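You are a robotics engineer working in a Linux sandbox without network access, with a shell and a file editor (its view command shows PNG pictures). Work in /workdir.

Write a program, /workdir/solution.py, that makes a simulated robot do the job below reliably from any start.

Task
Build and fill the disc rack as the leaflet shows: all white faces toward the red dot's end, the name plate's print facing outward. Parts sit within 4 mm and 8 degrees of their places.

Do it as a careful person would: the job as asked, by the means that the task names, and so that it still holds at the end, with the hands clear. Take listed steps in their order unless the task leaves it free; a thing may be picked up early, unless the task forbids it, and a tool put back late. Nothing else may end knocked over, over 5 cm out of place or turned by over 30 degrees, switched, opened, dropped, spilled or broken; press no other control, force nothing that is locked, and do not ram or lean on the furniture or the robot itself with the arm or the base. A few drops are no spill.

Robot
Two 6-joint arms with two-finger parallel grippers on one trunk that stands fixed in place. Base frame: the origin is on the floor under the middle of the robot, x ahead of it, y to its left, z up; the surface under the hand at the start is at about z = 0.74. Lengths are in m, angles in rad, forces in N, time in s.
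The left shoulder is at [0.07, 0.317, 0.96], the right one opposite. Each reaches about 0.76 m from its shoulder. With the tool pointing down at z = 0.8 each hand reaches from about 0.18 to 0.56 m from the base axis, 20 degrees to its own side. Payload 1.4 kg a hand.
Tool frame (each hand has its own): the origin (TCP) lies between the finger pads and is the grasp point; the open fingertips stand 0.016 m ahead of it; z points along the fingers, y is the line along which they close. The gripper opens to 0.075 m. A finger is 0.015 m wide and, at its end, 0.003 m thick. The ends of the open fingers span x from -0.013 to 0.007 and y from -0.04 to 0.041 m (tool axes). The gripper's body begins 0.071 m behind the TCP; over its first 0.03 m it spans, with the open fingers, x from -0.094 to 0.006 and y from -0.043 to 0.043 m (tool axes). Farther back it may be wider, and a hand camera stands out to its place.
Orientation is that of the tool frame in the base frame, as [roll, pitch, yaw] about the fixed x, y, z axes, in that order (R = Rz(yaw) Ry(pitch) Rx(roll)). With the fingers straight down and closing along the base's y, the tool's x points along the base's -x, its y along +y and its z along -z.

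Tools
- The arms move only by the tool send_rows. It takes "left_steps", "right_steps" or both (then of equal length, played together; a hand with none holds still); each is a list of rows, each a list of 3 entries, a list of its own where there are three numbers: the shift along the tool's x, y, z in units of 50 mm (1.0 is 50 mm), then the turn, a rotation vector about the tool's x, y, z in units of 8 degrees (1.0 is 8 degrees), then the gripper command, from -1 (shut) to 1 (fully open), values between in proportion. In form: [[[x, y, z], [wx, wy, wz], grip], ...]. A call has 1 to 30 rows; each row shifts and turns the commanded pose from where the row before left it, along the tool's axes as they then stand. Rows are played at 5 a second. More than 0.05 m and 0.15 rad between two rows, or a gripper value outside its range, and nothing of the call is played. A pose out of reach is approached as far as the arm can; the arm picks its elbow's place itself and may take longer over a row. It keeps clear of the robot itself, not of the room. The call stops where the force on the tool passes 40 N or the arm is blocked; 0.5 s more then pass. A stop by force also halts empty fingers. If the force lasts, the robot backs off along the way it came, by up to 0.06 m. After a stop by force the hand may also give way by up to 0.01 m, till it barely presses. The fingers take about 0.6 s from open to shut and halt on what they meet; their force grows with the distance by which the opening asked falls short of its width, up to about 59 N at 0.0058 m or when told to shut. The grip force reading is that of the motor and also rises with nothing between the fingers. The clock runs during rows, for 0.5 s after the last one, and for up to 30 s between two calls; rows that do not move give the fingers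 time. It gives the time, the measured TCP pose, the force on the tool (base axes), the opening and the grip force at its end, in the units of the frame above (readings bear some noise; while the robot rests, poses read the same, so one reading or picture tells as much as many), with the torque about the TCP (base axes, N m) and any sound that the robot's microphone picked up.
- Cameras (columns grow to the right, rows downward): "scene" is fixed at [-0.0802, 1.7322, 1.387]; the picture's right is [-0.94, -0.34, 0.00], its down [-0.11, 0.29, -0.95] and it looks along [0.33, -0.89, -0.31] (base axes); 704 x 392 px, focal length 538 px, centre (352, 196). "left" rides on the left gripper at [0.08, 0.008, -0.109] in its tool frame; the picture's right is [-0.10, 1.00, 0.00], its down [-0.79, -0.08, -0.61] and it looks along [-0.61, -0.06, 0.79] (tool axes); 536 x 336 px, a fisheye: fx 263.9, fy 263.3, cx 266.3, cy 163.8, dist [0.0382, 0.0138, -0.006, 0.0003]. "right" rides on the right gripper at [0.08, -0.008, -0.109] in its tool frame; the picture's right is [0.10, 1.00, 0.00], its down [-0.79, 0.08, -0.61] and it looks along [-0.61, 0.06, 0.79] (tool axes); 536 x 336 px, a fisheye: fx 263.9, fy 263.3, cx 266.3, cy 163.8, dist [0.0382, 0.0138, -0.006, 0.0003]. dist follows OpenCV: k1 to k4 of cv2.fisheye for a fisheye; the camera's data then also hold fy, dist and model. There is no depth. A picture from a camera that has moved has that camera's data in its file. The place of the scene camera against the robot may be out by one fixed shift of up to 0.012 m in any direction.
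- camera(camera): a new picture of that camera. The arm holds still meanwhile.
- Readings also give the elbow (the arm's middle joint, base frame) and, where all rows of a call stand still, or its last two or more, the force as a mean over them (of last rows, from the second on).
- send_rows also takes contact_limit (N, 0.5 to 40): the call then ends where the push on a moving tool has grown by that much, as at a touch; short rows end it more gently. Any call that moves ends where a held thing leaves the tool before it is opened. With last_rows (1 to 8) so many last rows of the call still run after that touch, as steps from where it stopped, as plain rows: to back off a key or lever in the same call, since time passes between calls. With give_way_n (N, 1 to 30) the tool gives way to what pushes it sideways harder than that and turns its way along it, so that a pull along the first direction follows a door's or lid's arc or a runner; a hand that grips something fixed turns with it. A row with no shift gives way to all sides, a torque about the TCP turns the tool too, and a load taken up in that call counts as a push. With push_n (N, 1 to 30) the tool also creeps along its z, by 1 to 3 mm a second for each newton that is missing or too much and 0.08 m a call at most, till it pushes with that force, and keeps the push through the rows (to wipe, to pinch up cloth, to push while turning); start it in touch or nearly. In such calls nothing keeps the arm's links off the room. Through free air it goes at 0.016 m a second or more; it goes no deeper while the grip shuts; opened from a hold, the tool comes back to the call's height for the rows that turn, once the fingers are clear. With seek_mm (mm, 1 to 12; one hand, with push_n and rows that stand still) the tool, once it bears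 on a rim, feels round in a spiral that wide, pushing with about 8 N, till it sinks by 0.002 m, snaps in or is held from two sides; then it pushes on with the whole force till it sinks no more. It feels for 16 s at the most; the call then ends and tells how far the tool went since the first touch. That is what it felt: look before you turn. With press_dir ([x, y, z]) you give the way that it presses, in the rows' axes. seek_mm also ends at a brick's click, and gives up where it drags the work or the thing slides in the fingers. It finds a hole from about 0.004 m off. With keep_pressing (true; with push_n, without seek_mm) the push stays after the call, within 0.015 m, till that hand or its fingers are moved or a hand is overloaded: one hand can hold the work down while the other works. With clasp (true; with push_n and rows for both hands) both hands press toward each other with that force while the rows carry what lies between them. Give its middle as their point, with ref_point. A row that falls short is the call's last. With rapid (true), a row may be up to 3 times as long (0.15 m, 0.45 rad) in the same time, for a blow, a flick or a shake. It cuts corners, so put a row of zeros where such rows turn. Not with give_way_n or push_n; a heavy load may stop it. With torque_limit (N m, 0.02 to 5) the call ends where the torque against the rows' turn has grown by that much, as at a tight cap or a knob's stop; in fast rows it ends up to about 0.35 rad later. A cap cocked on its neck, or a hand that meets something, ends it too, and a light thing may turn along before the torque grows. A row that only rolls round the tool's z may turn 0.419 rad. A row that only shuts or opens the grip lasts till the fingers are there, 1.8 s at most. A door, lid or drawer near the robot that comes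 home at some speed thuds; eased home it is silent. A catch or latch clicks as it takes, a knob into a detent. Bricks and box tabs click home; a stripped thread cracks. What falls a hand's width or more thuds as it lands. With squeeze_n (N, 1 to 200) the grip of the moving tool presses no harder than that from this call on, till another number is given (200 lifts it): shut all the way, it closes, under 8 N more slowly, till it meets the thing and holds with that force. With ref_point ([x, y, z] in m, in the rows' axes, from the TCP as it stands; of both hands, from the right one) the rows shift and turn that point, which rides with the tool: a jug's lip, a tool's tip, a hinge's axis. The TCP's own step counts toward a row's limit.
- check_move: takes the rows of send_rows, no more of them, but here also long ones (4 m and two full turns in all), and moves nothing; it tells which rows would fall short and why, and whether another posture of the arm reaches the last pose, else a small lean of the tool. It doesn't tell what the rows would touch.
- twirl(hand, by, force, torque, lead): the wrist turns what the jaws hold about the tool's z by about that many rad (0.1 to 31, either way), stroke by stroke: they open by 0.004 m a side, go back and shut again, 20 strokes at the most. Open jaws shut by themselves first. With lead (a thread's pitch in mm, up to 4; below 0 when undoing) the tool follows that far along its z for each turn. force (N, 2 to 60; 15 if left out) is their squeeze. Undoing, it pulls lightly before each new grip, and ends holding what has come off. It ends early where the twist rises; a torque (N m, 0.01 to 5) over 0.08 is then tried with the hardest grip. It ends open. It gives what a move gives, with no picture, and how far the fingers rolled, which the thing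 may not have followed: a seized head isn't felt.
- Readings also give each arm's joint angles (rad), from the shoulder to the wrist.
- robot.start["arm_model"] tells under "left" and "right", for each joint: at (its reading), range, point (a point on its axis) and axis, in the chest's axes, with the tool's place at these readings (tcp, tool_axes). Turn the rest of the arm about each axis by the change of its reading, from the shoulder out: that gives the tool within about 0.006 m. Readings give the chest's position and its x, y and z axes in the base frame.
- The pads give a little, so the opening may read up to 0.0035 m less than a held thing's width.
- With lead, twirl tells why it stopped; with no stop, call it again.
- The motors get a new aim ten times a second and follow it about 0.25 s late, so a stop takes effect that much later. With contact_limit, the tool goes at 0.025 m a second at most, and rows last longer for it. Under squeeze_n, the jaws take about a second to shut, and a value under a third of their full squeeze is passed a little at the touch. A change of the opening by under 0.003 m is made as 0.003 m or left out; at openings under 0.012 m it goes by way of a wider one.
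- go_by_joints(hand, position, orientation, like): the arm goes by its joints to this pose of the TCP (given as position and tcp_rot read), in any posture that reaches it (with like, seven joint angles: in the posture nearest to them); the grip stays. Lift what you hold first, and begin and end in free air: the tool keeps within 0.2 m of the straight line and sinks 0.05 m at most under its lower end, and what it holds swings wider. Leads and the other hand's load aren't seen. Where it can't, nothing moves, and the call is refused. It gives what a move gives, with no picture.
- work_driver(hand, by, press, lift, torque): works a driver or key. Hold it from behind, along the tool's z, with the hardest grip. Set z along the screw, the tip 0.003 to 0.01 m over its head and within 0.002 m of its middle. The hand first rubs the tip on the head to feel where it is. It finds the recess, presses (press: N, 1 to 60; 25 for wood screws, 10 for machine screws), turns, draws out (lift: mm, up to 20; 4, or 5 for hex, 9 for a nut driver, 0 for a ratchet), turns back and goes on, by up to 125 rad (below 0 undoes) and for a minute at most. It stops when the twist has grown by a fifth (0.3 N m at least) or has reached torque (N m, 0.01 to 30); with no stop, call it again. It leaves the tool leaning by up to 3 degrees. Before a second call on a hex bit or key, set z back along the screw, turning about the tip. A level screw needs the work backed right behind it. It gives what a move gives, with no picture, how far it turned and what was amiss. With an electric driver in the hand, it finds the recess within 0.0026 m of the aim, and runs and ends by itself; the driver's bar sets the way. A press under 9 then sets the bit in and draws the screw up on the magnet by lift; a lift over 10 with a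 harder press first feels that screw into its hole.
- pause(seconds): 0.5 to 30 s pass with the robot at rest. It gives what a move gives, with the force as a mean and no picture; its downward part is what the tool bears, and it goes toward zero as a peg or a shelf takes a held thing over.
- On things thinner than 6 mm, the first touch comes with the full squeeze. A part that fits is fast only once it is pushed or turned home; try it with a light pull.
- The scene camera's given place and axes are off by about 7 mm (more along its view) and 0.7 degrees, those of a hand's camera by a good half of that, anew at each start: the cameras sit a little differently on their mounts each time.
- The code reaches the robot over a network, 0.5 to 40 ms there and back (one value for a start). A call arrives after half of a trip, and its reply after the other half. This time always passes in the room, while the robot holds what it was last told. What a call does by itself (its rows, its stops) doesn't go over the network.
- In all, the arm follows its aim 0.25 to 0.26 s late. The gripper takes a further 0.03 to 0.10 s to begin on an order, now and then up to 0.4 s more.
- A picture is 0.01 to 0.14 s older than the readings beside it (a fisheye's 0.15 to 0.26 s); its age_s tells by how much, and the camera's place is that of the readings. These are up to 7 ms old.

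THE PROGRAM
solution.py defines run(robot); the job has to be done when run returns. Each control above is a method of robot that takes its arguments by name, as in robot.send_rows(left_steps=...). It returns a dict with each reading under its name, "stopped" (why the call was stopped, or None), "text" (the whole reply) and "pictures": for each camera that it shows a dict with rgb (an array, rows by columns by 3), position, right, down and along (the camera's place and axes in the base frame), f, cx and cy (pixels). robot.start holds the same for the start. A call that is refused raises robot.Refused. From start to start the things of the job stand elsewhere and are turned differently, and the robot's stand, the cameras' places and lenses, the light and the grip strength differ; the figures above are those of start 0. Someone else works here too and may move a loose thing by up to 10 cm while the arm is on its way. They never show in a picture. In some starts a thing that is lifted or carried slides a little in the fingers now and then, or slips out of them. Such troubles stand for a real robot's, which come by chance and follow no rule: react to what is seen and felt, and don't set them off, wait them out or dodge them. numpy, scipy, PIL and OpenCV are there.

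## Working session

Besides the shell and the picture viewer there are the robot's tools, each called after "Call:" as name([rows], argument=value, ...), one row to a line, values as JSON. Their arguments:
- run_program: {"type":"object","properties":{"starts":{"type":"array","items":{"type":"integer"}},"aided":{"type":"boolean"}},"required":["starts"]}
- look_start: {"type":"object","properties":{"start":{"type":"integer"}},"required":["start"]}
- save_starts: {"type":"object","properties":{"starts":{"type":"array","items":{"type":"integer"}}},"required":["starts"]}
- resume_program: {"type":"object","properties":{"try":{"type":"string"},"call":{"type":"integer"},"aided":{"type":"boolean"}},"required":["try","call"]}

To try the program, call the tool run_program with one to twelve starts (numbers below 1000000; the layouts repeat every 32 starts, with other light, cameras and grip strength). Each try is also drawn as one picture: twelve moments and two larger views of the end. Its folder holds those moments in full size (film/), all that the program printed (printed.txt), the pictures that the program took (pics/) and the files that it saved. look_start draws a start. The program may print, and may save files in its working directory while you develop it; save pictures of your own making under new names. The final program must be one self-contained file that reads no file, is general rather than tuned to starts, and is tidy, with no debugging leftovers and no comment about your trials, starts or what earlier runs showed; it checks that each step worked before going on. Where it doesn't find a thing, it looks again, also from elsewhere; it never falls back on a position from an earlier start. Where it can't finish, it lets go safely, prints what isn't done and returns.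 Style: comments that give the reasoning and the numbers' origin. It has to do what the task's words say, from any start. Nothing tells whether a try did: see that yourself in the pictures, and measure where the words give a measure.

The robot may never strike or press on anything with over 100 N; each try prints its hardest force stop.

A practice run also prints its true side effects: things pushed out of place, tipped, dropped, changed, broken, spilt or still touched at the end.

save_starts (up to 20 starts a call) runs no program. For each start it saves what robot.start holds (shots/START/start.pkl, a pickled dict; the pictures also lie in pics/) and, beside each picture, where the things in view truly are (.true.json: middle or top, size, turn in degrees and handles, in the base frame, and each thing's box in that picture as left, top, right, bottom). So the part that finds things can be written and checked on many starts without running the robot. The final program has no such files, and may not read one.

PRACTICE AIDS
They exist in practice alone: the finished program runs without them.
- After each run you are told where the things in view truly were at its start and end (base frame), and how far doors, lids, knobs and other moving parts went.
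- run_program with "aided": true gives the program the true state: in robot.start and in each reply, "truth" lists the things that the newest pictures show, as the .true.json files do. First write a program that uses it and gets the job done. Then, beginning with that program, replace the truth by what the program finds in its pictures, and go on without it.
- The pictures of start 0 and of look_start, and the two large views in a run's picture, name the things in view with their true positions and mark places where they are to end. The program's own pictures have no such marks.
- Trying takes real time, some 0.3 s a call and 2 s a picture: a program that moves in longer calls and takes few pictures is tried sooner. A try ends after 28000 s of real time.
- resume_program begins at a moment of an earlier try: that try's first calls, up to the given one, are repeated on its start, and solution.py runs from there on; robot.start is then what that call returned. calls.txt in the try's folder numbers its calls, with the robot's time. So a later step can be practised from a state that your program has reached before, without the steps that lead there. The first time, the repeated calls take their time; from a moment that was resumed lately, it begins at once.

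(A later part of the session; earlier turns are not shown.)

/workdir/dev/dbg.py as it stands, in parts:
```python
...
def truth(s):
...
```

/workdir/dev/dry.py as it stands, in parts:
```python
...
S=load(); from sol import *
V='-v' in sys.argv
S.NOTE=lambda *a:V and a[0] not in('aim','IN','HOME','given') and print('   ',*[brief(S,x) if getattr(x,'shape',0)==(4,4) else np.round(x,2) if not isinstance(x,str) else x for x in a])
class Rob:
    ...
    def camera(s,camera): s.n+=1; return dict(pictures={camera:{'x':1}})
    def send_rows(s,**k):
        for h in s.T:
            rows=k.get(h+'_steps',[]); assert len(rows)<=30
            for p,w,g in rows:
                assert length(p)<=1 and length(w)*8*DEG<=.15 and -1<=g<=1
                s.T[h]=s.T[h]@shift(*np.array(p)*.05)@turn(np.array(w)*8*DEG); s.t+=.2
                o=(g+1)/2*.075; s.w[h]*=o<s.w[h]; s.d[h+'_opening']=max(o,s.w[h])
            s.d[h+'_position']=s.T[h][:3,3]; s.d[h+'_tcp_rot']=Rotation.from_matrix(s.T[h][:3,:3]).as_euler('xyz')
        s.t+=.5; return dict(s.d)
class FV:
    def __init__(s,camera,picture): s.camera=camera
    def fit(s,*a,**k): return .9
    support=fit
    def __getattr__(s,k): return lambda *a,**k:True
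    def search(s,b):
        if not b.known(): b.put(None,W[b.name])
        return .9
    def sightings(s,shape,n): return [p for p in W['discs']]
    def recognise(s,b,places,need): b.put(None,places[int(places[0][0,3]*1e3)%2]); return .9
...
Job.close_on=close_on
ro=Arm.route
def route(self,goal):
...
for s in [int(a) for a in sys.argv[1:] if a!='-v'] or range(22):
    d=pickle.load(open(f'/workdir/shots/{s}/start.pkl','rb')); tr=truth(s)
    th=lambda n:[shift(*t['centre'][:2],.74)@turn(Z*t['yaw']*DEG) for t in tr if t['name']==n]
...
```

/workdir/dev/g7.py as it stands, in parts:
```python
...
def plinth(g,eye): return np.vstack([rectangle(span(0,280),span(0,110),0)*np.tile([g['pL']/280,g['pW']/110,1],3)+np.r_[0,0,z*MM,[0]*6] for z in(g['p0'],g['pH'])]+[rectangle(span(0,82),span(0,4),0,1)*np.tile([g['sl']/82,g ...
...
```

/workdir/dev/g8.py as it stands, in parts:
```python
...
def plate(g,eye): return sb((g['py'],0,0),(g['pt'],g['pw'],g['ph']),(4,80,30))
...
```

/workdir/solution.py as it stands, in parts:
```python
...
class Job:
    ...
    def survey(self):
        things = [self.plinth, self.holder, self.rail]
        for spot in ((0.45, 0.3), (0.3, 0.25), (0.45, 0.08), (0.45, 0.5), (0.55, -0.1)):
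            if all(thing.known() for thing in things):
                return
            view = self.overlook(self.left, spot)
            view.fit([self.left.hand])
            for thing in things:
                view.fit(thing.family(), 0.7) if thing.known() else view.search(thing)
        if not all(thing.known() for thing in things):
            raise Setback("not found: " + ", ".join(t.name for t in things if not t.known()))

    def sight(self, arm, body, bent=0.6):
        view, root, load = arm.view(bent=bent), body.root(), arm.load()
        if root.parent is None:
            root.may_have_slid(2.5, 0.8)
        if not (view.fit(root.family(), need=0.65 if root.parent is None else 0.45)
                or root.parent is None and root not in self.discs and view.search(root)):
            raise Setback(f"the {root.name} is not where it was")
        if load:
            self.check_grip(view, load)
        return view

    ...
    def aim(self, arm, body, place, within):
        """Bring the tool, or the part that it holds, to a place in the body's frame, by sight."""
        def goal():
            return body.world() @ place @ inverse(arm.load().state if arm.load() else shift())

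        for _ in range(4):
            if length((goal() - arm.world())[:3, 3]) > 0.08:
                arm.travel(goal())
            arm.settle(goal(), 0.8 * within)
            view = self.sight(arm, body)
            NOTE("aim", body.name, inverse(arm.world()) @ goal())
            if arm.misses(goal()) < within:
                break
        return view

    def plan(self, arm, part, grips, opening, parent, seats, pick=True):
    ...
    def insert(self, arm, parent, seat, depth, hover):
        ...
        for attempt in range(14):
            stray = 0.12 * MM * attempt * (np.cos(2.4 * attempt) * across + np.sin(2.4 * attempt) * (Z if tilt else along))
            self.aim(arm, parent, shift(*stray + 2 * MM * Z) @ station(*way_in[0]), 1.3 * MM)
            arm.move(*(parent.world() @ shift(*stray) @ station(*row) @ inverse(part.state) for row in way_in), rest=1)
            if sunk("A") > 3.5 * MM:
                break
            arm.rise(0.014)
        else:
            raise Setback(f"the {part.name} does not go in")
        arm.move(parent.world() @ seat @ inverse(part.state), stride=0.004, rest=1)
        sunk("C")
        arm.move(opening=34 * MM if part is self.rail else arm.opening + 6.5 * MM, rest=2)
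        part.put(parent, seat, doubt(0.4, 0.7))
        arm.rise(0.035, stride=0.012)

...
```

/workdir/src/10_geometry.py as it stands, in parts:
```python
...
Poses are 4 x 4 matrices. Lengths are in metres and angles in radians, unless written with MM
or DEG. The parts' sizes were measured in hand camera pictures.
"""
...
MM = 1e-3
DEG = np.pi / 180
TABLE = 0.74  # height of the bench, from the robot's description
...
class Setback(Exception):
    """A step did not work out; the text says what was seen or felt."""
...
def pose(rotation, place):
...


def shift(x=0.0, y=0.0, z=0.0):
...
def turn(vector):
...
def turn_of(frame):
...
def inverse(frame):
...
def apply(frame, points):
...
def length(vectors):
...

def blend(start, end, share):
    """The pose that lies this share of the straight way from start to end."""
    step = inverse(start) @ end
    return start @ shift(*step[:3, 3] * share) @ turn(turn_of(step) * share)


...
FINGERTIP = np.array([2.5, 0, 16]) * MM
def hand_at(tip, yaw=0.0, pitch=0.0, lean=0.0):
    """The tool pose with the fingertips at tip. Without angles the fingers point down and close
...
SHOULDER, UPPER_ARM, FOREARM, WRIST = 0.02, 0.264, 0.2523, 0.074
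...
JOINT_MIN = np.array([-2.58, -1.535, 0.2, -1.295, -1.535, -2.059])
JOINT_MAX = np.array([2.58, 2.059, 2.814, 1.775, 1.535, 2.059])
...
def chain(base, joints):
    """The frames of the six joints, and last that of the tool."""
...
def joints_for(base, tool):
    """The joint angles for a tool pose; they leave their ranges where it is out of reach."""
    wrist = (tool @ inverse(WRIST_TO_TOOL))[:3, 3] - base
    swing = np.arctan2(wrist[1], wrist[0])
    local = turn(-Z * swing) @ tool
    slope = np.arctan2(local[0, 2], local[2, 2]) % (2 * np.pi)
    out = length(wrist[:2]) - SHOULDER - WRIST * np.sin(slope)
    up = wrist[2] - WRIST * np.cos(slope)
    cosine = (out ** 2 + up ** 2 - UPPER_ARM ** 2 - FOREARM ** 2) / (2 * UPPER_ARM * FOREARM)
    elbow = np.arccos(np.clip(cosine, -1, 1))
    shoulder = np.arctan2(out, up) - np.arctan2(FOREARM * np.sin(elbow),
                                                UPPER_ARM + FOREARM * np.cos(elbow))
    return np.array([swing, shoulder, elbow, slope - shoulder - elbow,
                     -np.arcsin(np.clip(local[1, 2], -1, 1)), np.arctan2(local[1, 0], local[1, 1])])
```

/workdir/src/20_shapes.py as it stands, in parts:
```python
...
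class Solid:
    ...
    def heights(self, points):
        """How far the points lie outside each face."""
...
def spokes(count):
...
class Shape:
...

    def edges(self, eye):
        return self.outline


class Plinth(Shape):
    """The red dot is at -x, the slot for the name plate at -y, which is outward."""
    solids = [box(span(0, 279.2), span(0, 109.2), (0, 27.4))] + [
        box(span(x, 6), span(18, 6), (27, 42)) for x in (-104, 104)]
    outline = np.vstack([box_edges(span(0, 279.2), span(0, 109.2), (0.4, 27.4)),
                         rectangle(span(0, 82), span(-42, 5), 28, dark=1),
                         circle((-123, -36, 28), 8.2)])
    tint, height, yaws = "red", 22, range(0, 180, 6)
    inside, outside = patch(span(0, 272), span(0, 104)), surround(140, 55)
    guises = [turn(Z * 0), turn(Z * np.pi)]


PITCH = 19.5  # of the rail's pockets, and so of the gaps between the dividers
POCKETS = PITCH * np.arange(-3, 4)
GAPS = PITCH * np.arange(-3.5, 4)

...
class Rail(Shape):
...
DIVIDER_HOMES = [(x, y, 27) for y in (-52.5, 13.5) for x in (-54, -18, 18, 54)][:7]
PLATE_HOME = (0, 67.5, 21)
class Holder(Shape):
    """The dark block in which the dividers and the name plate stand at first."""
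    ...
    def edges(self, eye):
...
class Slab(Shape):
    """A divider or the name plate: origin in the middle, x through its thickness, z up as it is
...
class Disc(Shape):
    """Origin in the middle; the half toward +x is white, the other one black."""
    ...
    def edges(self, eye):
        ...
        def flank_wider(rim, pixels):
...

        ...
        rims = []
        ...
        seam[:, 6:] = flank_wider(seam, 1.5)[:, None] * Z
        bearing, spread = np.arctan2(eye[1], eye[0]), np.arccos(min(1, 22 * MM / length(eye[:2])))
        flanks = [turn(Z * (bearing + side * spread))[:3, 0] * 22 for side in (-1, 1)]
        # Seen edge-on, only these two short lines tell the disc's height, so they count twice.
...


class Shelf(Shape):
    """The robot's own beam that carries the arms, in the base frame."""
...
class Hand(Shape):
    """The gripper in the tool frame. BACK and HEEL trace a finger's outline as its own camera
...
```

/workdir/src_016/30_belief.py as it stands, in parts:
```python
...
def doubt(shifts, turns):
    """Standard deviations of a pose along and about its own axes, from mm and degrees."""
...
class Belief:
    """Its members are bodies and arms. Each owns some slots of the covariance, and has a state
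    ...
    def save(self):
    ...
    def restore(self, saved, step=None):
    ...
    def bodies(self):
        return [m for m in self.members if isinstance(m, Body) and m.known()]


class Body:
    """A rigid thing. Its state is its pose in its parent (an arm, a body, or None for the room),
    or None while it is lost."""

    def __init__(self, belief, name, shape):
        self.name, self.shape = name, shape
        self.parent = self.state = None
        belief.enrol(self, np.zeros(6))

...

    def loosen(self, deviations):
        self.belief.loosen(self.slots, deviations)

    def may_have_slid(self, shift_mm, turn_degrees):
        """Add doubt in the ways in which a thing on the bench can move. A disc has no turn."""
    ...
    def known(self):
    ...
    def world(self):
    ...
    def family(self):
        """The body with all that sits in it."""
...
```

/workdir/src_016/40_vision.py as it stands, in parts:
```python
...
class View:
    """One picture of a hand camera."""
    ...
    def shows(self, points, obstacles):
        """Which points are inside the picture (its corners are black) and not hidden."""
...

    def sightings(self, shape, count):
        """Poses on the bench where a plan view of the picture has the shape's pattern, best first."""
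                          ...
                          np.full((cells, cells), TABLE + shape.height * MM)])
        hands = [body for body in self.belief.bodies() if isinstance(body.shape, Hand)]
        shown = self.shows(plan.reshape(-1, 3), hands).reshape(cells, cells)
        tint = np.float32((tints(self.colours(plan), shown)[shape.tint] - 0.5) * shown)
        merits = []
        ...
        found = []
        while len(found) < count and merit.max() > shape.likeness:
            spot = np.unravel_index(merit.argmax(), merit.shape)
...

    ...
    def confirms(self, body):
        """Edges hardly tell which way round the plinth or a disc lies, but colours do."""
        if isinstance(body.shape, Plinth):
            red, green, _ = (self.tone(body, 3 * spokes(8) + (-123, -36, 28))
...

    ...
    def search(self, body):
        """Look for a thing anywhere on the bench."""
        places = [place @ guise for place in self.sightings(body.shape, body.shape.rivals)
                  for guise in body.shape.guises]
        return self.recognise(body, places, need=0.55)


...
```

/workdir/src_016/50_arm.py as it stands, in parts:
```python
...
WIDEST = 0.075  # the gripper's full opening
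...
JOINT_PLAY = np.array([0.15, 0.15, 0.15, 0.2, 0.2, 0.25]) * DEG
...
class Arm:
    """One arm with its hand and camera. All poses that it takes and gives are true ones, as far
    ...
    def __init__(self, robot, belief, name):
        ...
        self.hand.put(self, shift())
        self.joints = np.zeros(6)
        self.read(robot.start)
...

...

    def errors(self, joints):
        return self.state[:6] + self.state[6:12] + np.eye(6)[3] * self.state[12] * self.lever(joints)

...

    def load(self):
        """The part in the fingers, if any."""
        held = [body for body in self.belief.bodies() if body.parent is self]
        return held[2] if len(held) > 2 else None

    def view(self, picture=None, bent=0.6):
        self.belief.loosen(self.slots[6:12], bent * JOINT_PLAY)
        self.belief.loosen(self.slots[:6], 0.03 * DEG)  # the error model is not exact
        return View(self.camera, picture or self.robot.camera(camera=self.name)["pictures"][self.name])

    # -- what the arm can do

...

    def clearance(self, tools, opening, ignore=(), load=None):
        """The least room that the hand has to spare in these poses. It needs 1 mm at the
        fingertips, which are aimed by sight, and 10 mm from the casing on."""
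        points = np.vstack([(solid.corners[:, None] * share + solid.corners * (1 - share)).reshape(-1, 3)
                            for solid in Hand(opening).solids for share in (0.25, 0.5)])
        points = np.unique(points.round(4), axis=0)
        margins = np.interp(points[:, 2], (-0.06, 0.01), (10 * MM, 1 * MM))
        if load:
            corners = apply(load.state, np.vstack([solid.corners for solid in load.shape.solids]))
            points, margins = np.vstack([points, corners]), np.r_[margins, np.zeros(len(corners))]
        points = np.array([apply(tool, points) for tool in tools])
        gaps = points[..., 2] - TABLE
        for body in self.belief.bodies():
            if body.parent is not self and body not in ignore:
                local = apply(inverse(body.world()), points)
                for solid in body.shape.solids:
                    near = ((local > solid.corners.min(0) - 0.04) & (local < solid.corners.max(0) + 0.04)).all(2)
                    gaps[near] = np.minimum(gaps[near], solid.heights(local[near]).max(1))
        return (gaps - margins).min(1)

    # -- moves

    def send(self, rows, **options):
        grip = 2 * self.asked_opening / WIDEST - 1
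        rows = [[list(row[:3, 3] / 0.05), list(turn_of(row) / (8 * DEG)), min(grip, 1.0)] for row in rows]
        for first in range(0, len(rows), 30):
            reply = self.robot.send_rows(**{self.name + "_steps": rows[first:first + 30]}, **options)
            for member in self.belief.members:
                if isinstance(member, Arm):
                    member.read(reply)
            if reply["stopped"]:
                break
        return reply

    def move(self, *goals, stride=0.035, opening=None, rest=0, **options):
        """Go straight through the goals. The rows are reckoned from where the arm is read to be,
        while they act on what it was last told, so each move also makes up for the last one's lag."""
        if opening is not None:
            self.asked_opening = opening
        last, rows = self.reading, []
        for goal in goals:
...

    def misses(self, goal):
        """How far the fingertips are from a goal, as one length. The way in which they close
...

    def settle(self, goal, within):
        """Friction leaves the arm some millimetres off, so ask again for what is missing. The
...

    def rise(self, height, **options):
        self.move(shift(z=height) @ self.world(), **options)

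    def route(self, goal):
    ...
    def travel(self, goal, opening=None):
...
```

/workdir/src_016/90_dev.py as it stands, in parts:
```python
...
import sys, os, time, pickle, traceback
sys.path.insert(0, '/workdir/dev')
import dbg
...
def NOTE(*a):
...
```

```bash
cd /workdir && grep -n STOP runs/016_start12/log.txt | cut -c1-260 | head -3; sed -n 10,22p runs/016_start12/moves.txt | cut -c1-140; grep -E "aim plinth| A " runs/016_start11/log.txt | head -12 | cut -c1-150
```

```text
5:21s c19 p8 STOPPED stopped in row 4 (left hand): the held thing left the tool; the commanded pose is now the measured one 
17.5 c15 left 3 {} [301.3 319.7 766. ] [  7.2  20.1 121.9  33.6  -0.2 -14.9] [-3.1 -1.5  1.8] 34.0
18.9 c17 left 3 {} [301.6 319.8 766.1] [  7.1  20.1 121.9  33.5  -0.4 -14.7] [-0.3 -0.1  0. ] 30.1
20.2 c18 left 4 {} [301.7 319.8 803.8] [  7.1  13.1 119.4  43.1  -0.4 -14.7] [ 0.4 -0.2 -3.2] 30.1
21.4 c19 left 10 {} [362.1 319.9 818.3] [  4.9  21.8 102.9  50.3   0.5  -6. ] [-1.2  0.   0.1] 0.0
23.5 c20 left 8 {} [455.1 309.5 830.8] [ 1.  38.  73.8 63.   1.7  9.9] [-4.5 -0.8  0. ] 0.0
24.9 c22 left 3 {} [454.2 306.3 813.7] [ 0.8 39.3 75.8 59.7  2.4 10. ] [0.6 0.4 1.4] 0.0
26.1 c24 left 2 {} [456.6 305.2 811.6] [ 0.6 40.5 74.4 60.5  2.4 10.3] [ 3.  -0.5  0.4] 0.0
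27.0 c25 left 2 {} [457.9 306.2 813.5] [ 0.6 40.5 73.8 61.   2.1 10.3] [-5.3  0.2 -0.2] 0.0
28.2 c27 left 2 {} [453.8 308.4 811.3] [ 1.1 38.8 77.3 58.   2.4 10.5] [ 6.5 -0.1 -1.4] 0.0
29.1 c28 left 2 {} [455.5 307.7 812.2] [ 1.2 38.5 77.5 57.5  2.8 10.1] [ 5.5 -0.3 -0.9] 0.0
30.3 c30 left 2 {} [458.6 307.3 815.9] [ 1.  38.8 76.1 58.6  2.5 10.1] [-4.7  0.6  0.5] 0.0
31.3 c31 left 2 {} [456.4 308.2 813.8] [ 1.  39.4 75.5 59.5  2.3 10.2] [-5.5 -0.6 -0.3] 0.0
33.7 c33 left 8 {} [454.7 309.  802.7] [ 1.3 39.4 78.3 55.8  2.8 10.1] [-0.8 -0.6  2.1] 0.0
24s c17 p7 aim plinth [-2.  -3.  -0.9  0.  -0.6 -0. ] pli:0.83 rai:0.84
26s c20 p8 aim plinth [-0.7  0.7 -1.1 -0.1 -0.3  0.1] pli:0.83 rai:0.86
28s c22 p9 A rail [ 0.42  0.86 -2.34] [ 0.02 -0.03  0.14] [-4.4  0.8  2.2] [-0.12 -0.03  0.03] pli:0.85 rai:0.88
30s c25 p10 aim plinth [-1.7  0.  -0.1  0.  -0.5  0.2] pli:0.80 rai:0.85
33s c27 p11 A rail [-2.18  2.12 -1.76] [-0.54  0.48 -0.54] [ 3.2 -0.3  3. ] [-0.14 -0.02  0.01] pli:0.88 rai:0.86
35s c31 p12 aim plinth [-0.1 -1.5  0.3  0.1 -0.1  0.1] pli:0.86 rai:0.86
37s c33 p13 aim plinth [-0.  -1.1  0.5 -0.  -0.1  0.1] pli:0.86 rai:0.85
39s c35 p14 A rail [ 1.   -1.95 -0.68] [0.25 1.01 0.04] [ 8.6 -0.1  8.4] [-0.16 -0.22 -0.15] pli:0.89 rai:0.86
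41s c38 p15 aim plinth [-1.3  0.6  0.  -0.2 -0.4 -0.1] pli:0.88 rai:0.84
43s c40 p16 A rail [ 1.16 -1.4  -0.82] [-0.12  1.07 -0.04] [6.2 1.5 8.1] [-0.2  -0.45 -0.36] pli:0.88 rai:0.85
45s c43 p17 aim plinth [-0.2  0.2  0.7 -0.3  0.1  0.1] pli:0.88 rai:0.85
48s c45 p18 A rail [ 0.41  1.16 -0.85] [-0.35  1.06  0.05] [7.1 2.  7.9] [-0.27 -0.6  -0.47] pli:0.88 rai:0.84
```

```bash
cd /workdir && python3 - <<'E'
def sub(p, pairs):
    s=open(p).read()
    for a,b in pairs:
        assert s.count(a)==1,(p,a,s.count(a))
        s=s.replace(a,b)
    open(p,'w').write(s)
open('dev/sub.py','w').write('''def sub(p, *pairs):
    p='/workdir/'+p; s=open(p).read()
    for a,b in zip(pairs[::2],pairs[1::2]):
        if isinstance(a,tuple):
            assert s.count(a[0])==1,(p,a[0],s.count(a[0]))
            i=s.index(a[0]); j=s.index(a[1],i) if a[1] else len(s); s=s[:i]+b+s[j:]
        else:
            assert s.count(a)==1,(p,a,s.count(a)); s=s.replace(a,b)
    open(p,'w').write(s)
''')
E
python3 - <<'E'
import sys; sys.path.insert(0,'/workdir/dev')
from sub import sub
sub('src/10_geometry.py',
'''def blend(start''','''def unit(vector):
    return vector / length(vector)


def bearing(vector):
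    return np.arctan2(vector[1], vector[0])


def blend(start''',
"swing = np.arctan2(wrist[1], wrist[0])","swing = bearing(wrist)")
s=open('/workdir/src/20_shapes.py').read().replace('guises','stances')
open('/workdir/src/20_shapes.py','w').write(s)
sub('src/20_shapes.py',
'''        bearing, spread = np.arctan2(eye[1], eye[0]), np.arccos(min(1, 22 * MM / length(eye[:2])))
        flanks = [turn(Z * (bearing + side * spread))[:3, 0] * 22 for side in (-1, 1)]''',
'''        spread = np.arccos(min(1, 22 * MM / length(eye[:2])))
        flanks = [turn(Z * (bearing(eye) + side * spread))[:3, 0] * 22 for side in (-1, 1)]''',
'''    def edges(self, eye):
        return self.outline
''','''    def edges(self, eye):
        return self.outline

    @cached_property
    def points(self):
        """Points all over the thing, which stand for it when room is sought."""
        blends = [solid.corners[:, None] * share + solid.corners * (1 - share)
                  for solid in self.solids for share in (0.25, 0.5)]
        points = np.vstack([solid.corners for solid in self.solids] + [b.reshape(-1, 3) for b in blends])
        return points[np.unique((points / (2.5 * MM)).round(), axis=0, return_index=True)[1]]

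    def gaps(self, points):
        """How far the points are from the thing, up to 4 cm; below 0 inside it."""
        gaps = np.full(points.shape[:-1], 0.04)
        for solid in self.solids:
            near = ((points > solid.corners.min(0) - 0.04) & (points < solid.corners.max(0) + 0.04)).all(-1)
            gaps[near] = np.minimum(gaps[near], solid.heights(points[near]).max(1))
        return gaps
''',
'''    stances = [shift(z=5 * MM) @ turn(Y * side * np.pi / 2) for side in (-1, 1)]
''','''    stances = [shift(z=5 * MM) @ turn(Y * side * np.pi / 2) for side in (-1, 1)]
    rivals = 12
''')
sub('src/30_belief.py',
'''isinstance(m, Body) and m.known()]
''','''isinstance(m, Body) and m.known()]

    def gaps(self, points, ignore):
        """How far each point is from the nearest known thing, up to 4 cm."""
        return np.min([body.shape.gaps(apply(inverse(body.world()), points))
                       for body in self.bodies() if body not in ignore], 0)
''',
'''        self.parent = self.state = None
''','''        self.parent = self.state = self.last_seen = None
''',
'''    def loosen(self, deviations):
        self.belief''','''    def lose(self):
        self.last_seen = self.world()[:2, 3]
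        self.put(None, None)

    def loosen(self, deviations):
        self.belief''')
s=open('/workdir/src/40_vision.py').read().replace('guises','stances').replace('guise','stance')
open('/workdir/src/40_vision.py','w').write(s)
sub('src/40_vision.py',
'''        hands = [body for body in self.belief.bodies() if isinstance(body.shape, Hand)]
        shown = self.shows(plan.reshape(-1, 3), hands).reshape(cells, cells)
''','''        shown = self.shows(plan.reshape(-1, 3), self.belief.bodies()).reshape(cells, cells)
''',
'''        """Edges hardly tell which way round the plinth or a disc lies, but colours do."""
''','''        """A thing can't be where another one is. And edges hardly tell which way round the
        plinth or a disc lies, but colours do."""
        if self.belief.gaps(body.world()[None, :3, 3], ignore=body.family())[0] < 0:
            return False
''')
sub('src/50_arm.py',
('        self.joints = np.zeros(6)','    def errors('),
'''        self.joints, self.strain = np.zeros(6), np.zeros(3)
        self.read(robot.start)
        self.asked_opening = self.opening

    def read(self, reply):
        self.reading = pose(Rotation.from_euler("xyz", reply[self.name + "_tcp_rot"]).as_matrix(),
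                            reply[self.name + "_position"])
        joints = joints_for(self.base, self.reading)
        self.renew_play(kept=np.exp(-abs(joints - self.joints) / (5 * DEG)))
        self.joints = joints
        self.opening = reply[self.name + "_opening"]
        self.force = np.array(reply[self.name + "_force"])
        self.hand.shape = Hand(self.opening)

    def renew_play(self, kept):
        self.state = self.state * np.r_[np.ones(6), np.ones(6) * kept, 1]
        self.belief.loosen(self.slots[6:12], JOINT_PLAY * np.sqrt(1 - kept ** 2), kept)

    def correct(self, step):
        self.state = self.state + step

    @staticmethod
    def lever(joints):
        """How far out from the wrist's pitch joint the hand's weight hangs."""
        return np.sin(joints[1:4].sum()) * (WRIST + 0.06 * np.cos(joints[4]))

''',
('    def load(self)','    # -- what the arm'),
'''    def load(self):
        """The part in the fingers, if any."""
        held = [body for body in self.belief.bodies() if body.parent is self]
        return next((body for body in held if body not in (self.camera, self.hand)), None)

    def view(self, picture=None):
        self.renew_play(kept=0.8)
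        self.belief.loosen(self.slots[:6], 0.03 * DEG)  # the error model is not exact
        return View(self.camera, picture or self.robot.camera(camera=self.name)["pictures"][self.name])

''',
('    def clearance(','    def misses('),
'''    def clearance(self, tools, opening, ignore=(), load=None):
        """The least room that the hand has to spare in these poses. It needs 1 mm at the
        fingertips, which are aimed by sight, and 10 mm from the casing on."""
        points = Hand(opening).points
        margins = np.interp(points[:, 2], (-0.06, 0.01), (10 * MM, 1 * MM))
        if load:
            points = np.vstack([points, apply(load.state, load.shape.points)])
            margins = np.r_[margins, np.zeros(len(load.shape.points))]
        points = np.array([apply(tool, points) for tool in tools])
        gaps = self.belief.gaps(points, ignore=[self.hand, self.load(), *ignore])
        return (np.minimum(gaps, points[..., 2] - TABLE) - margins).min(1)

    # -- moves

    def send(self, rows):
        grip = min(2 * self.asked_opening / WIDEST - 1, 1.0)
        rows = [[list(row[:3, 3] / 0.05), list(turn_of(row) / (8 * DEG)), grip] for row in rows]
        for first in range(0, len(rows), 30):
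            reply = self.robot.send_rows(**{self.name + "_steps": rows[first:first + 30]})
            for member in self.belief.members:
                if isinstance(member, Arm):
                    member.read(reply)
            if reply["stopped"]:
                break
        return reply

    def move(self, *goals, stride=0.035, opening=None, rest=0):
        """Go straight through the goals. The rows are reckoned from where the arm is read to be,
        while they act on what it was last told, so each move also makes up for the last one's lag.
        Against a hindrance these lags would add up to a hard push. So their sum, the strain, is
        cut back to the 6 mm that the joints' friction can call for."""
        if opening is not None:
            self.asked_opening = opening
        excess = self.strain * max(0, 1 - 6 * MM / (length(self.strain) + 1e-9))
        start, last, rows = self.reading, shift(*excess) @ self.reading, []
        for goal in goals or [self.world()]:
            joints = joints_for(self.base, goal)
            aim = chain(self.base, np.clip(joints - self.errors(joints), JOINT_MIN, JOINT_MAX))[-1]
            way = inverse(last) @ aim
            count = 1 + int(max(length(way[:3, 3]) / stride, length(turn_of(way)) / 0.145))
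            stations = [blend(last, aim, k / count) for k in range(count + 1)]
            rows += [inverse(a) @ b for a, b in zip(stations, stations[1:])]
            last = aim
        stopped = self.send(rows + [shift()] * rest)["stopped"]
        # The lag after a long way is the arm's sag, not strain. A stop leaves none of either.
        kept = 0.0 if stopped else np.exp(-(length((self.reading - start)[:3, 3]) / 0.05) ** 2)
        self.strain = kept * (self.strain - excess + (last - self.reading)[:3, 3])
        for part in self.belief.bodies():
            if isinstance(part, Part) and isinstance(part.parent, Arm) and part.parent.opening < part.grip.width / 3:
                part.lose()
                raise Setback(f"the {part.name} has slipped out of the fingers")
        if stopped:
            raise Setback(stopped)

''',
'''    def rise(self, height, **options):
        self.move(shift(z=height) @ self.world(), **options)
''','''    def rise(self, height):
        self.move(shift(z=height) @ self.world(), stride=0.012)
''')
E
cat > src/45_parts.py <<'E'
# ---------------------------------------------------------------------------------------------
# The parts and the ways to hold them. Costs are in units of a radian of awkward posture.
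# ---------------------------------------------------------------------------------------------

class Grip:
    """The tool's pose in the part's frame, the part's width between the pads, and the opening
    with which the fingers come."""

    def __init__(self, tool, width, opening, cost):
        self.tool, self.width, self.opening, self.cost = tool, width, opening, cost


PITCHES = np.arange(-25, 51, 5) * DEG


def top_grips(size, bite, aside=0.0, pitches=PITCHES, cost=0.0):
    """By the faces, from the edge that is to be on top."""
    tip = Y * aside + Z * (size[2] / 2 - bite)
    return [Grip(hand_at(tip, yaw, pitch), size[0], size[0] + 19 * MM, cost + abs(pitch - 5 * DEG))
            for yaw in (-np.pi / 2, np.pi / 2) for pitch in pitches]


def flat_tools(height, ahead, back, pitches):
    """Pitches and tool poses for a part that lies on either face. The hand points along ahead
    and down; the lower corner of its fingertips is at this height and this far back from the middle."""
    return [(pitch, pose(np.c_[ahead, np.cross(up, ahead), up], 0)
             @ hand_at((-back, 0, height + 4.5 * MM * np.sin(pitch)), 0, pitch))
            for up in (X, -X) for pitch in pitches]


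def edge_grips(size, ahead, back):
    """Across a lying part, 1 mm over the bench. The hand leans back and so leaves the part ahead
    of it free for the other hand."""
    width = abs(np.cross(X, ahead)) @ size
    return [Grip(tool, width, width + 20 * MM, abs(pitch - 20 * DEG))
            for pitch, tool in flat_tools(1 * MM - size[0] / 2, ahead, back, np.arange(15, 46, 5) * DEG)]


class Part(Body):
    """A thing that is to be put in. Its symmetries are the turns that leave it as it is, and its
    sockets the places (a parent and a pose) in which it can sit. While it is held, grip tells
    how, and gripped is its true pose in the hand."""

    def __init__(self, belief, name, shape, symmetries, grips):
        super().__init__(belief, name, shape)
        self.symmetries, self.grips = symmetries, grips
        self.sockets, self.grip, self.gripped = [], None, None


def make_rail(belief):
    """The fingers go into the two pockets beside the middle one, so they close along the rail and
    the camera sees both pegs. The more upright the hand, the farther back its heel must stay."""
    grips = [Grip(turn(Z * np.pi / 2) @ hand_at(tip * MM, 0, pitch), 30 * MM, 34 * MM, abs(pitch - 12 * DEG))
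             for pitch in PITCHES[2:]
             for tip in [X * max(-8, 8 * (pitch / (22 * DEG) - 1)) + Z * (10 if pitch >= 0 else 13)]]
    return Part(belief, "rail", Rail(), [shift(), turn(Z * np.pi)], grips)


def make_divider(belief, number):
    shape = Slab((8, 30, 42), bevel=0.7)
    return Part(belief, f"divider no. {number}", shape, [turn(axis * np.pi) for axis in (0 * X, X, Y, Z)],
                top_grips(shape.size, 13 * MM) + edge_grips(shape.size, Z, 8 * MM))


def make_disc(belief, number):
    """A seated disc stands only 15 mm over the dividers; a slanting hand has to bite less deep."""
    grips = (top_grips(Disc.size, 13 * MM, pitches=[0]) + top_grips(Disc.size, 9 * MM, pitches=[0], cost=0.5)
             + edge_grips(Disc.size, Z, 0))
    return Part(belief, f"disc no. {number}", Disc(), [turn(X * spin * DEG) for spin in range(0, 360, 10)], grips)


def make_plate(belief):
    """The grips near the ends leave room for the other hand."""
    shape = Slab((4, 80, 30), bevel=0.3)
    grips = top_grips(shape.size, 11 * MM)
    for end in (-1, 1):
        grips += top_grips(shape.size, 11 * MM, end * 25 * MM, cost=0.3) + edge_grips(shape.size, Y * end, 28 * MM)
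    return Part(belief, "name plate", shape, [shift()], grips)


E
cat > src/55_plan.py <<'E'
# ---------------------------------------------------------------------------------------------
# Planning
# ---------------------------------------------------------------------------------------------

EASY_SPOT = np.array([0.36, 0.0])  # both arms reach it in nearly any posture


def holds(part, ways, frames, spread):
    """For each way (an arm and a grip), the best of the frames (a cost and a pose of the part) in
    which the hand has reach and room, cheapest first. Spread fingers need more room."""
    found = []
    hands = [body for body in part.belief.bodies() if isinstance(body.shape, Hand)]
    for arm, grip in ways:
        options = []
        for cost, frame in frames:
            tool = frame @ grip.tool
            if tool[2, 2] < -0.4 and arm.slack(shift(z=-5 * MM) @ tool) > 0:
                slack = min(arm.slack(tool), arm.slack(shift(z=0.04) @ tool))
                # Joints near their limits cost most. With the wrist rolled, the fingers close
                # along the arm, where it is half as exact.
                cost += (grip.cost + 3 * max(0, 0.35 - slack) + 0.3 * np.arccos(-tool[2, 2])
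                         + 0.2 * abs(joints_for(arm.base, tool)[5]))
                options += [SimpleNamespace(arm=arm, grip=grip, frame=frame, cost=cost)] * int(slack > 0)
        options.sort(key=lambda option: option.cost)
        if options:
            room = arm.clearance([option.frame @ grip.tool for option in options],
                                 grip.opening if spread else grip.width + 5 * MM, ignore=[part, *hands])
            found += [option for option, spare in zip(options, room) if spare > -2.5 * MM][:1]
    return sorted(found, key=lambda option: option.cost)


def meeting(pick, put):
    """A pose of the part in which the arm that picks it can hand it to the one that puts it in,
    or None. The two hands point down in a V."""
    given, taken = pick.grip.tool, put.grip.tool
    if Hand(pick.grip.width).gaps(apply(inverse(given) @ taken, Hand(put.grip.opening).points)).min() < 2 * MM:
        return None
    across, up = unit(given[:3, 2] - taken[:3, 2]), -unit(given[:3, 2] + taken[:3, 2])
    level = inverse(pose(np.c_[across, np.cross(up, across), up], 0))
    options = []
    for spot, yaw, tilt, roll in product(((0.32, 0, 0.88), (0.38, 0.04, 0.9), (0.3, 0.1, 0.88), (0.34, 0, 0.96)),
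                                         range(-180, 180, 20), (-25, -10, 5), (-25, 0, 25)):
        place = (shift(*np.array(spot) * (1, pick.arm.side, 1)) @ turn(Z * yaw * DEG) @ turn(Y * tilt * DEG)
                 @ turn(X * roll * DEG) @ level)
        slack = pick.arm.slack(place @ given)
        if slack > 0.1:
            slack = min(slack, *(put.arm.slack(place @ taken @ shift(z=z)) for z in (0, -0.06)))
        if slack > 0.1:
            options.append((spot[2] + 0.1 * abs(roll * DEG) - min(slack, 0.4), place))
    ignore = [pick.arm.load(), pick.arm.hand, put.arm.hand]
    for _, place in sorted(options, key=lambda option: option[0]):
        if all(way.arm.clearance([place @ way.grip.tool], 0.064, ignore)[0] > 0.015 for way in (pick, put)):
            return place
    return None


def best_pair(picks, puts):
    """The cheapest pick and put that share their grip or allow a hand-over, or None."""
    pairs = [(pick.cost + put.cost + 3 * (pick.arm is not put.arm), pick, put) for pick, put in product(picks, puts)]
    for _, pick, put in sorted(pairs, key=lambda pair: pair[0]):
        if pick.grip is put.grip if pick.arm is put.arm else meeting(pick, put) is not None:
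            return pick, put
    return None


def room_on_way(body, frames):
    """The least gap between the body, in these poses, and the other things on the bench."""
    ignore = [other for other in body.belief.bodies() if other.root().parent] + body.family()
    return body.belief.gaps(np.array([apply(frame, body.shape.points) for frame in frames]), ignore).min()


def free_places(part, stance):
    """Poses in which the part could rest on the open bench, the handiest first."""
    spots = sorted(product(np.arange(0.26, 0.47, 0.05), np.arange(-0.4, 0.41, 0.05)),
                   key=lambda spot: length(spot - EASY_SPOT))
    for spot, yaw in product(spots, range(0, 360, 30)):
        place = shift(*spot, TABLE) @ turn(Z * yaw * DEG) @ stance
        if room_on_way(part, [place]) > 0.02:
            yield place


E
cat > src/60_job.py <<'E'
# ---------------------------------------------------------------------------------------------
# The job
# ---------------------------------------------------------------------------------------------

# Spots whose pictures together cover all of the bench that the arms reach, the middle first.
LOOKOUTS = [(0.45, 0.3), (0.45, -0.12), (0.28, 0.2), (0.26, -0.1), (0.65, -0.08), (0.45, 0.55),
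            (0.65, 0.22), (0.45, -0.38), (0.45, 0.06), (0.26, 0.5), (0.24, -0.4), (0.65, -0.35), (0.65, 0.5)]
# Ways into a socket: height over its mouth (mm), shift toward its end wall (mm), share of the tilt.
STRAIGHT_IN = [(2,), (1,), (0,), (-1.5,), (-3,), (-5,), (-7,), (-9.5,)]
CORNER_FIRST = [(1, -3, 1), (-0.5, -3, 1), (-2, -3, 1), (-4, -3, 1), (-4.3, 0, 1), (-4.3, 3, 1), (-4.3, 5, 1),
                (-4.5, 5, 0.8), (-5, 5, 0.6), (-6, 5, 0.4), (-7, 4, 0.2), (-8, 2, 0), (-8, 0, 0)]


class Job:
    def __init__(self, robot):
        self.belief = belief = Belief()
        self.arms = self.left, self.right = Arm(robot, belief, "left"), Arm(robot, belief, "right")
        Body(belief, "shelf", Shelf()).put(None, shift())
        self.plinth = Body(belief, "plinth", Plinth())
        self.holder = Body(belief, "holder", Holder())
        self.rail, self.plate = make_rail(belief), make_plate(belief)
        self.dividers = [make_divider(belief, k + 1) for k in range(7)]
        self.discs = [make_disc(belief, k + 1) for k in range(8)]
        for part, home in zip(self.dividers + [self.plate], DIVIDER_HOMES + [PLATE_HOME]):
            home = shift(*np.array(home) * MM) @ turn(-Z * np.pi / 2 * (part is self.plate))
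            part.sockets.append((self.holder, home))
            part.put(self.holder, home, doubt((0.4, 0.4, 0.1), 1))
        for arm in self.arms:
            arm.view(robot.start["pictures"][arm.name]).fit([arm.hand])

    # -- finding things

    def park(self, arm):
        goal = hand_at(arm.base + (0.24, 0.1 * arm.side, 0), 20 * DEG * arm.side)
        if arm.misses(goal) > 0.03:
            arm.travel(goal)

    def make_room(self, arm):
        self.park(self.right if arm is self.left else self.left)

    def overlook(self, spot):
        """A picture of this spot of the bench from 0.32 m up, by the nearer arm. The spot lies 18
        degrees off the fingers' direction, in the part of the picture that the hand leaves free."""
        arm = min(self.arms, key=lambda arm: length(spot - arm.base[:2]))
        way = spot - arm.base[:2]
        out = np.clip(length(way) - 0.1, 0.2, 0.36)
        tool = hand_at(0 * Z, bearing(way), np.arctan2(length(way) - out, 0.32) - 18 * DEG)
        eye = np.r_[arm.base[:2] + out * unit(way), TABLE + 0.32]
        self.make_room(arm)
        arm.travel(shift(*eye - (tool @ arm.camera.state)[:3, 3]) @ tool, None if arm.load() else 0.015)
        arm.move(rest=1)
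        view = arm.view()
        if not arm.load():
            view.fit([arm.hand])
        return view

    def take_stock(self, view):
        """Find in the picture what stands on the bench, the large things first."""
        for thing in (self.plinth, self.holder, self.rail, *self.discs):
            if thing.known() and thing.parent is None:
                place = thing.world()[None, :3, 3] + 6 * MM * Z
                near = length(place[0] - view.camera.world()[:3, 3]) < 0.45
                if not view.fit(thing.family(), 0.65) and near and thing in self.discs:
                    if view.shows(place, self.belief.bodies())[0]:
                        thing.lose()
            elif not thing.known() and thing not in self.discs and thing.parent is None:
                view.search(thing)
        lost = [disc for disc in self.discs if disc.state is None]
        for place in view.sightings(Disc) if lost else []:
            if lost and view.recognise(lost[0], [place @ stance for stance in Disc.stances], need=0.75):
                lost.pop(0)
        NOTE("stock", len(lost), "discs lost")

    def find(self, *wanted):
        """Look over the bench till these things are known, first where they were last seen."""
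        spots = list(LOOKOUTS)
        for body in wanted:
            if not body.known() and body.root().last_seen is not None:
                last = body.root().last_seen
                spots = [last] + sorted(LOOKOUTS, key=lambda spot: length(spot - last))
        while not all(body.known() for body in wanted):
            if not spots:
                raise Setback("not found: " + ", ".join(body.name for body in wanted if not body.known()))
            self.take_stock(self.overlook(np.array(spots.pop(0))))

    def sight(self, arm, body):
        """Take a picture, and from it the places of this thing and of the part in the hand."""
        view, root, load = arm.view(), body.root(), arm.load()
        if root.parent:
            seen = view.fit([root], need=0.45)
        else:
            before = self.belief.save()
            root.may_have_slid(0.7, 0.2)
            seen, at_rest = view.fit(root.family(), need=0.6), self.belief.save()
            if seen < 0.8:
                self.belief.restore(before)
                root.may_have_slid(8, 3)
                if not view.fit(root.family(), need=max(0.62, seen + 0.1)):
                    self.belief.restore(at_rest)
                else:
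                    NOTE("SHIFTED", root.name)
                    seen = True
            if not seen:
                root.lose()
        if not seen:
            raise Setback(f"the {root.name} is not where it was")
        if load:
            self.check_grip(view, load)
        return view

    def check_grip(self, view, part):
        before = self.belief.save()
        part.put(part.parent, part.gripped, in_fingers(part.gripped, 0.5))
        firm, as_gripped = view.fit([part], need=0.1), self.belief.save()
        self.belief.restore(before)
        part.put(part.parent, part.gripped, in_fingers(part.gripped, 3))
        if firm < 0.75 and view.fit([part], need=firm + 0.18):
            NOTE("SLID", part.name, inverse(part.gripped) @ part.state)
            part.gripped = part.state
        else:
            self.belief.restore(as_gripped)

    # -- handling

    def aim(self, arm, body, place, within):
        """Bring the tool, or the part that it holds, to a place in the body's frame, by sight."""
        def goal():
            return body.world() @ place @ inverse(arm.load().state if arm.load() else shift())

        for _ in range(4):
            if length((goal() - arm.world())[:3, 3]) > 0.08:
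                arm.travel(goal())
            arm.settle(goal(), 0.8 * within)
            self.sight(arm, body)
            NOTE("aim", body.name, inverse(arm.world()) @ goal())
            if arm.misses(goal()) < within:
                return
        if arm.misses(goal()) > 3 * within:
            raise Setback(f"the {arm.name} hand stays {arm.misses(goal()) / MM:.0f} mm off its aim at the {body.name}")

    def close_on(self, arm, part, guise, grip):
        """Shut the fingers on the part; guise is the frame in it to which the grip refers."""
        arm.move(opening=0, rest=2)
        felt = arm.opening
        if not max(grip.width - 4 * MM, grip.width / 3) < felt < grip.width + 2 * MM:
            arm.move(opening=grip.opening, rest=2)
            raise Setback(f"the fingers shut to {felt / MM:.0f} mm at the {part.name}")
        miss = inverse(arm.world()) @ part.world() @ guise @ grip.tool
        part.grip = grip
        part.gripped = shift(miss[0, 3], 0, miss[2, 3]) @ turn(Y * turn_of(miss)) @ inverse(grip.tool)
        part.put(arm, part.gripped, in_fingers(part.gripped, 0.5))

    def reach_for(self, part, pick):
        """Bring the open fingers down to their grip, in stages. The last 3 mm go in one step,
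        since fingertips that touch the bench can't be corrected sideways."""
        arm, grip = pick.arm, pick.grip
        tool, up = inverse(part.world()) @ pick.frame @ grip.tool, part.world()[2, :3]
        self.make_room(arm)
        arm.travel(shift(z=0.05) @ pick.frame @ grip.tool, grip.opening)
        self.aim(arm, part, shift(*up * 0.05) @ tool, 15 * MM)
        self.aim(arm, part, shift(*up * 18 * MM) @ tool, max(1 * MM, (grip.opening - grip.width) / 4))
        self.aim(arm, part, shift(*up * 3 * MM) @ tool, 1.5 * MM)
        arm.move(part.world() @ tool)

    def take(self, part, pick):
        if part.parent is not pick.arm:
            guise = inverse(part.world()) @ pick.frame
            self.reach_for(part, pick)
            self.close_on(pick.arm, part, guise, pick.grip)
            pick.arm.rise(0.04)

    def hand_over(self, part, pick, put):
        giver, taker, tool = pick.arm, put.arm, put.grip.tool
        self.make_room(giver)
        giver.travel(meeting(pick, put) @ pick.grip.tool)
        giver.move()
        self.check_grip(giver.view(), part)
        NOTE("given", part.state @ pick.grip.tool)
        outside = shift(*0.035 * pick.grip.tool[:3, 2]) @ tool @ shift(z=-0.045)
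        taker.travel(part.world() @ outside, put.grip.opening)
        self.aim(taker, part, outside, 15 * MM)
        self.aim(taker, part, tool @ shift(z=-0.028), 4 * MM)
        self.aim(taker, part, tool, 1.5 * MM)
        self.close_on(taker, part, shift(), put.grip)
        giver.move(opening=pick.grip.opening, rest=1)
        giver.move(shift(*0.04 * taker.world()[:3, 2]) @ giver.world() @ shift(z=-0.04), stride=0.02)

    def insert(self, arm, parent, seat, depth):
        part = arm.load()
        tool = seat @ inverse(part.state)
        across = abs(tool[:3, 1]).round()
        along = np.cross(Z, across)
        along *= np.sign(along @ tool[:3, 0])  # toward the camera
        corner, tilt, way_in = np.zeros(3), 0.0, STRAIGHT_IN
        if isinstance(part.shape, Slab):
            _, width, height = part.shape.size
            corner, tilt, way_in = seat[:3, 3] + along * width / 2 - Z * height / 2, 6.5 * MM / width, CORNER_FIRST

        def station(height_mm, wallward_mm=0.0, tilted=0.0):
            return (shift(*corner + Z * depth + (Z * height_mm + along * wallward_mm) * MM)
                    @ turn(np.cross(Z, along) * tilt * tilted) @ shift(*-corner) @ seat)

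        def sunk(name):
            self.belief.loosen(arm.slots[6:12], 2.4 * JOINT_PLAY)
            self.sight(arm, parent)
            lead = apply(inverse(parent.world()) @ part.world() @ inverse(seat), corner) - corner
            NOTE(name, part.name, np.array([lead @ across, -lead @ along, lead[2] - depth]) / MM, turn_of(inverse(seat) @ inverse(parent.world()) @ part.world()) / DEG, arm.force, (part.state - part.gripped)[:3, 3] / MM)
            return depth - lead[2]

        above = shift(z=0.033) @ station(*way_in[0])
        self.make_room(arm)
        arm.travel(parent.world() @ above @ inverse(part.state))
        self.aim(arm, parent, above, 6 * MM)
        for attempt in range(10):
            stray = 0.15 * MM * attempt * (np.cos(2.4 * attempt) * across + np.sin(2.4 * attempt) * (Z if tilt else along))
            self.aim(arm, parent, shift(*stray + 2 * MM * Z) @ station(*way_in[0]), 1.3 * MM)
            arm.move(*(parent.world() @ shift(*stray) @ station(*row) @ inverse(part.state) for row in way_in), rest=1)
            unbent = self.belief.save()
            if sunk("A") > 3.5 * MM:
                for _ in range(3):
                    arm.move(parent.world() @ seat @ inverse(part.state), stride=0.004, rest=1)
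                    if sunk("C") > depth - 2.5 * MM:
                        return
            else:
                self.belief.restore(unbent)
            arm.rise(0.018)
        raise Setback(f"the {part.name} does not go in")

    def let_go(self, arm, parent, place, deviations):
        part = arm.load()
        part.put(parent, place, deviations)
        arm.move(opening=min(arm.opening + 6.5 * MM, part.grip.opening), rest=1)
        arm.rise(0.035)

    def set_down(self, arm, stance, suits=lambda place: True):
        """Put the held part on a free place of the bench that suits."""
        part = arm.load()
        for place in free_places(part, stance):
            if holds(part, [(arm, part.grip)], [(0, place)], spread=True) and suits(place):
                break
        else:
            raise Setback(f"there is no free place for the {part.name}")
        goal = place @ inverse(part.state)
        self.make_room(arm)
        arm.travel(shift(z=0.04) @ goal)
        arm.settle(shift(z=0.015) @ goal, 3 * MM)
        arm.move(shift(z=-1 * MM) @ goal, stride=0.005)
        self.let_go(arm, None, part.world(), doubt(2, 1))

    def drag(self, disc):
        """Draw a disc that no grip reaches toward the open bench, with shut fingers on its top.
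        With the wrist rolled the camera is out of the way, and the hand can lie flatter."""
        touches = [Grip(tool @ shift(*FINGERTIP) @ turn(Z * roll) @ shift(*-FINGERTIP), 0, 0, abs(pitch - 35 * DEG))
                   for pitch, tool in flat_tools(6 * MM, Z, 5 * MM, np.arange(20, 61, 10) * DEG)
                   for roll in (0, -np.pi / 2, np.pi / 2)]
        frames = [(0, disc.world() @ symmetry) for symmetry in disc.symmetries]
        picks = holds(disc, product(self.arms, touches), frames, spread=True)
        if not picks:
            raise Setback(f"the {disc.name} is out of reach")
        self.reach_for(disc, picks[0])

        def merit(stroke):
            way = [shift(*stroke * share) @ disc.world() for share in (0.3, 0.6, 1)]
            return 2 * min(room_on_way(disc, way), 0.02) - length(way[-1][:2, 3] - EASY_SPOT)

        arm, stroke = picks[0].arm, max(0.045 * spokes(16), key=merit)
        pressed = shift(z=-5 * MM) @ arm.world()
        arm.move(pressed, shift(*stroke) @ pressed, stride=0.006)
        arm.rise(0.04)
        disc.lose()

    def pull_nearer(self, arm):
        """With the seated rail still in hand, slide the rack to the nearest free place at which
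        this arm reaches the name plate's slot. That is the hardest to reach, as it faces the arm."""
        here = self.plinth.world()
        for step in sorted(np.array(list(product(range(-16, 17), range(-16, 17), [0]))) * 0.01, key=length):
            slot = shift(*step + 0.04 * Z) @ here @ PLATE_SEAT
            if max(arm.slack(slot @ grip.tool) for grip in self.plate.grips if grip.cost < 0.1) > 0.15:
                way = [shift(*step * share) @ here for share in (0.25, 0.5, 0.75, 1)]
                if not step.any():
                    return
                if room_on_way(self.plinth, way) > 0.012:
                    goal = shift(*step) @ arm.world()
                    NOTE("PULL", step)
                    arm.move(goal, stride=0.006)
                    arm.move(goal, rest=1)
                    self.plinth.state = shift(*step) @ here
                    self.plinth.may_have_slid(4, 2)
                    self.sight(arm, self.plinth)
                    return

    def back_off(self):
        """After a setback, draw the empty hands back and lift the loaded ones."""
        for arm in sorted(self.arms, key=lambda arm: bool(arm.load())):
            if arm.clearance([arm.world()], arm.opening, load=arm.load())[0] < 0.02:
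                if arm.load():
                    arm.rise(0.04)
                else:
                    arm.move(arm.world() @ shift(z=-0.04), stride=0.015)

    # -- the leaflet's steps

    def picks(self, part, place):
        """The ways to take the part from this place. In the holder's wide slot the plate can lean."""
        leans = (0, -6, 6, -12, 12) if part is self.plate else (0,)
        frames = [(abs(lean) / 12, place @ symmetry @ turn(Y * lean * DEG))
                  for symmetry in part.symmetries for lean in leans]
        return holds(part, product(self.arms, part.grips), frames, spread=True)

    def advance(self, part, parent, seat, depth):
        """Put the part in, or else bring it to a place from which that can be done."""
        puts = holds(part, product(self.arms, part.grips),
                     [(0, parent.world() @ seat @ symmetry) for symmetry in part.symmetries], spread=False)
        if not puts:
            raise Setback(f"the place of the {part.name} is out of reach")
        if part.parent in self.arms:
            picks = [SimpleNamespace(arm=part.parent, grip=part.grip, cost=0)]
        else:
            picks = self.picks(part, part.world())
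        pair = best_pair(picks, puts)
        if pair:
            pick, put = pair
            NOTE("PLAN", part.name, pick.arm.name, pick.cost, put.arm.name, put.cost, part.grips.index(pick.grip), part.grips.index(put.grip))
            guise = inverse(parent.world()) @ put.frame
            self.take(part, pick)
            if put.arm is not pick.arm:
                self.hand_over(part, pick, put)
            self.insert(put.arm, parent, guise, depth)
            if part is self.rail:
                self.pull_nearer(put.arm)
            self.let_go(put.arm, parent, seat, doubt(0.4, 0.2 if part is self.rail else 0.7))
            put.arm.move()
            view = self.sight(put.arm, parent)
            NOTE("SEATED", part.name, view.support([part]))
        elif picks:
            NOTE("RELAY", part.name, picks[0].arm.name)
            self.take(part, picks[0])
            self.set_down(picks[0].arm, resting(part),
                          lambda place: best_pair([p for p in self.picks(part, place) if p.cost < 1], puts))
        elif part in self.discs:
            NOTE("DRAG", part.name, part.world()[:2, 3])
            self.drag(part)
        else:
            raise Setback(f"the {part.name} is out of reach")

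    def install(self, part, parent, seat, depth):
        part.sockets.append((parent, seat))
        shaken = False
        for _ in range(8):
            try:
                if shaken:
                    self.back_off()
                self.find(parent, part)
                if part.parent is not parent:
                    self.advance(part, parent, seat, depth)
                if part.parent is parent:
                    return
                shaken = False
            except Setback as setback:
                print(f"Trying again, as {setback}.")
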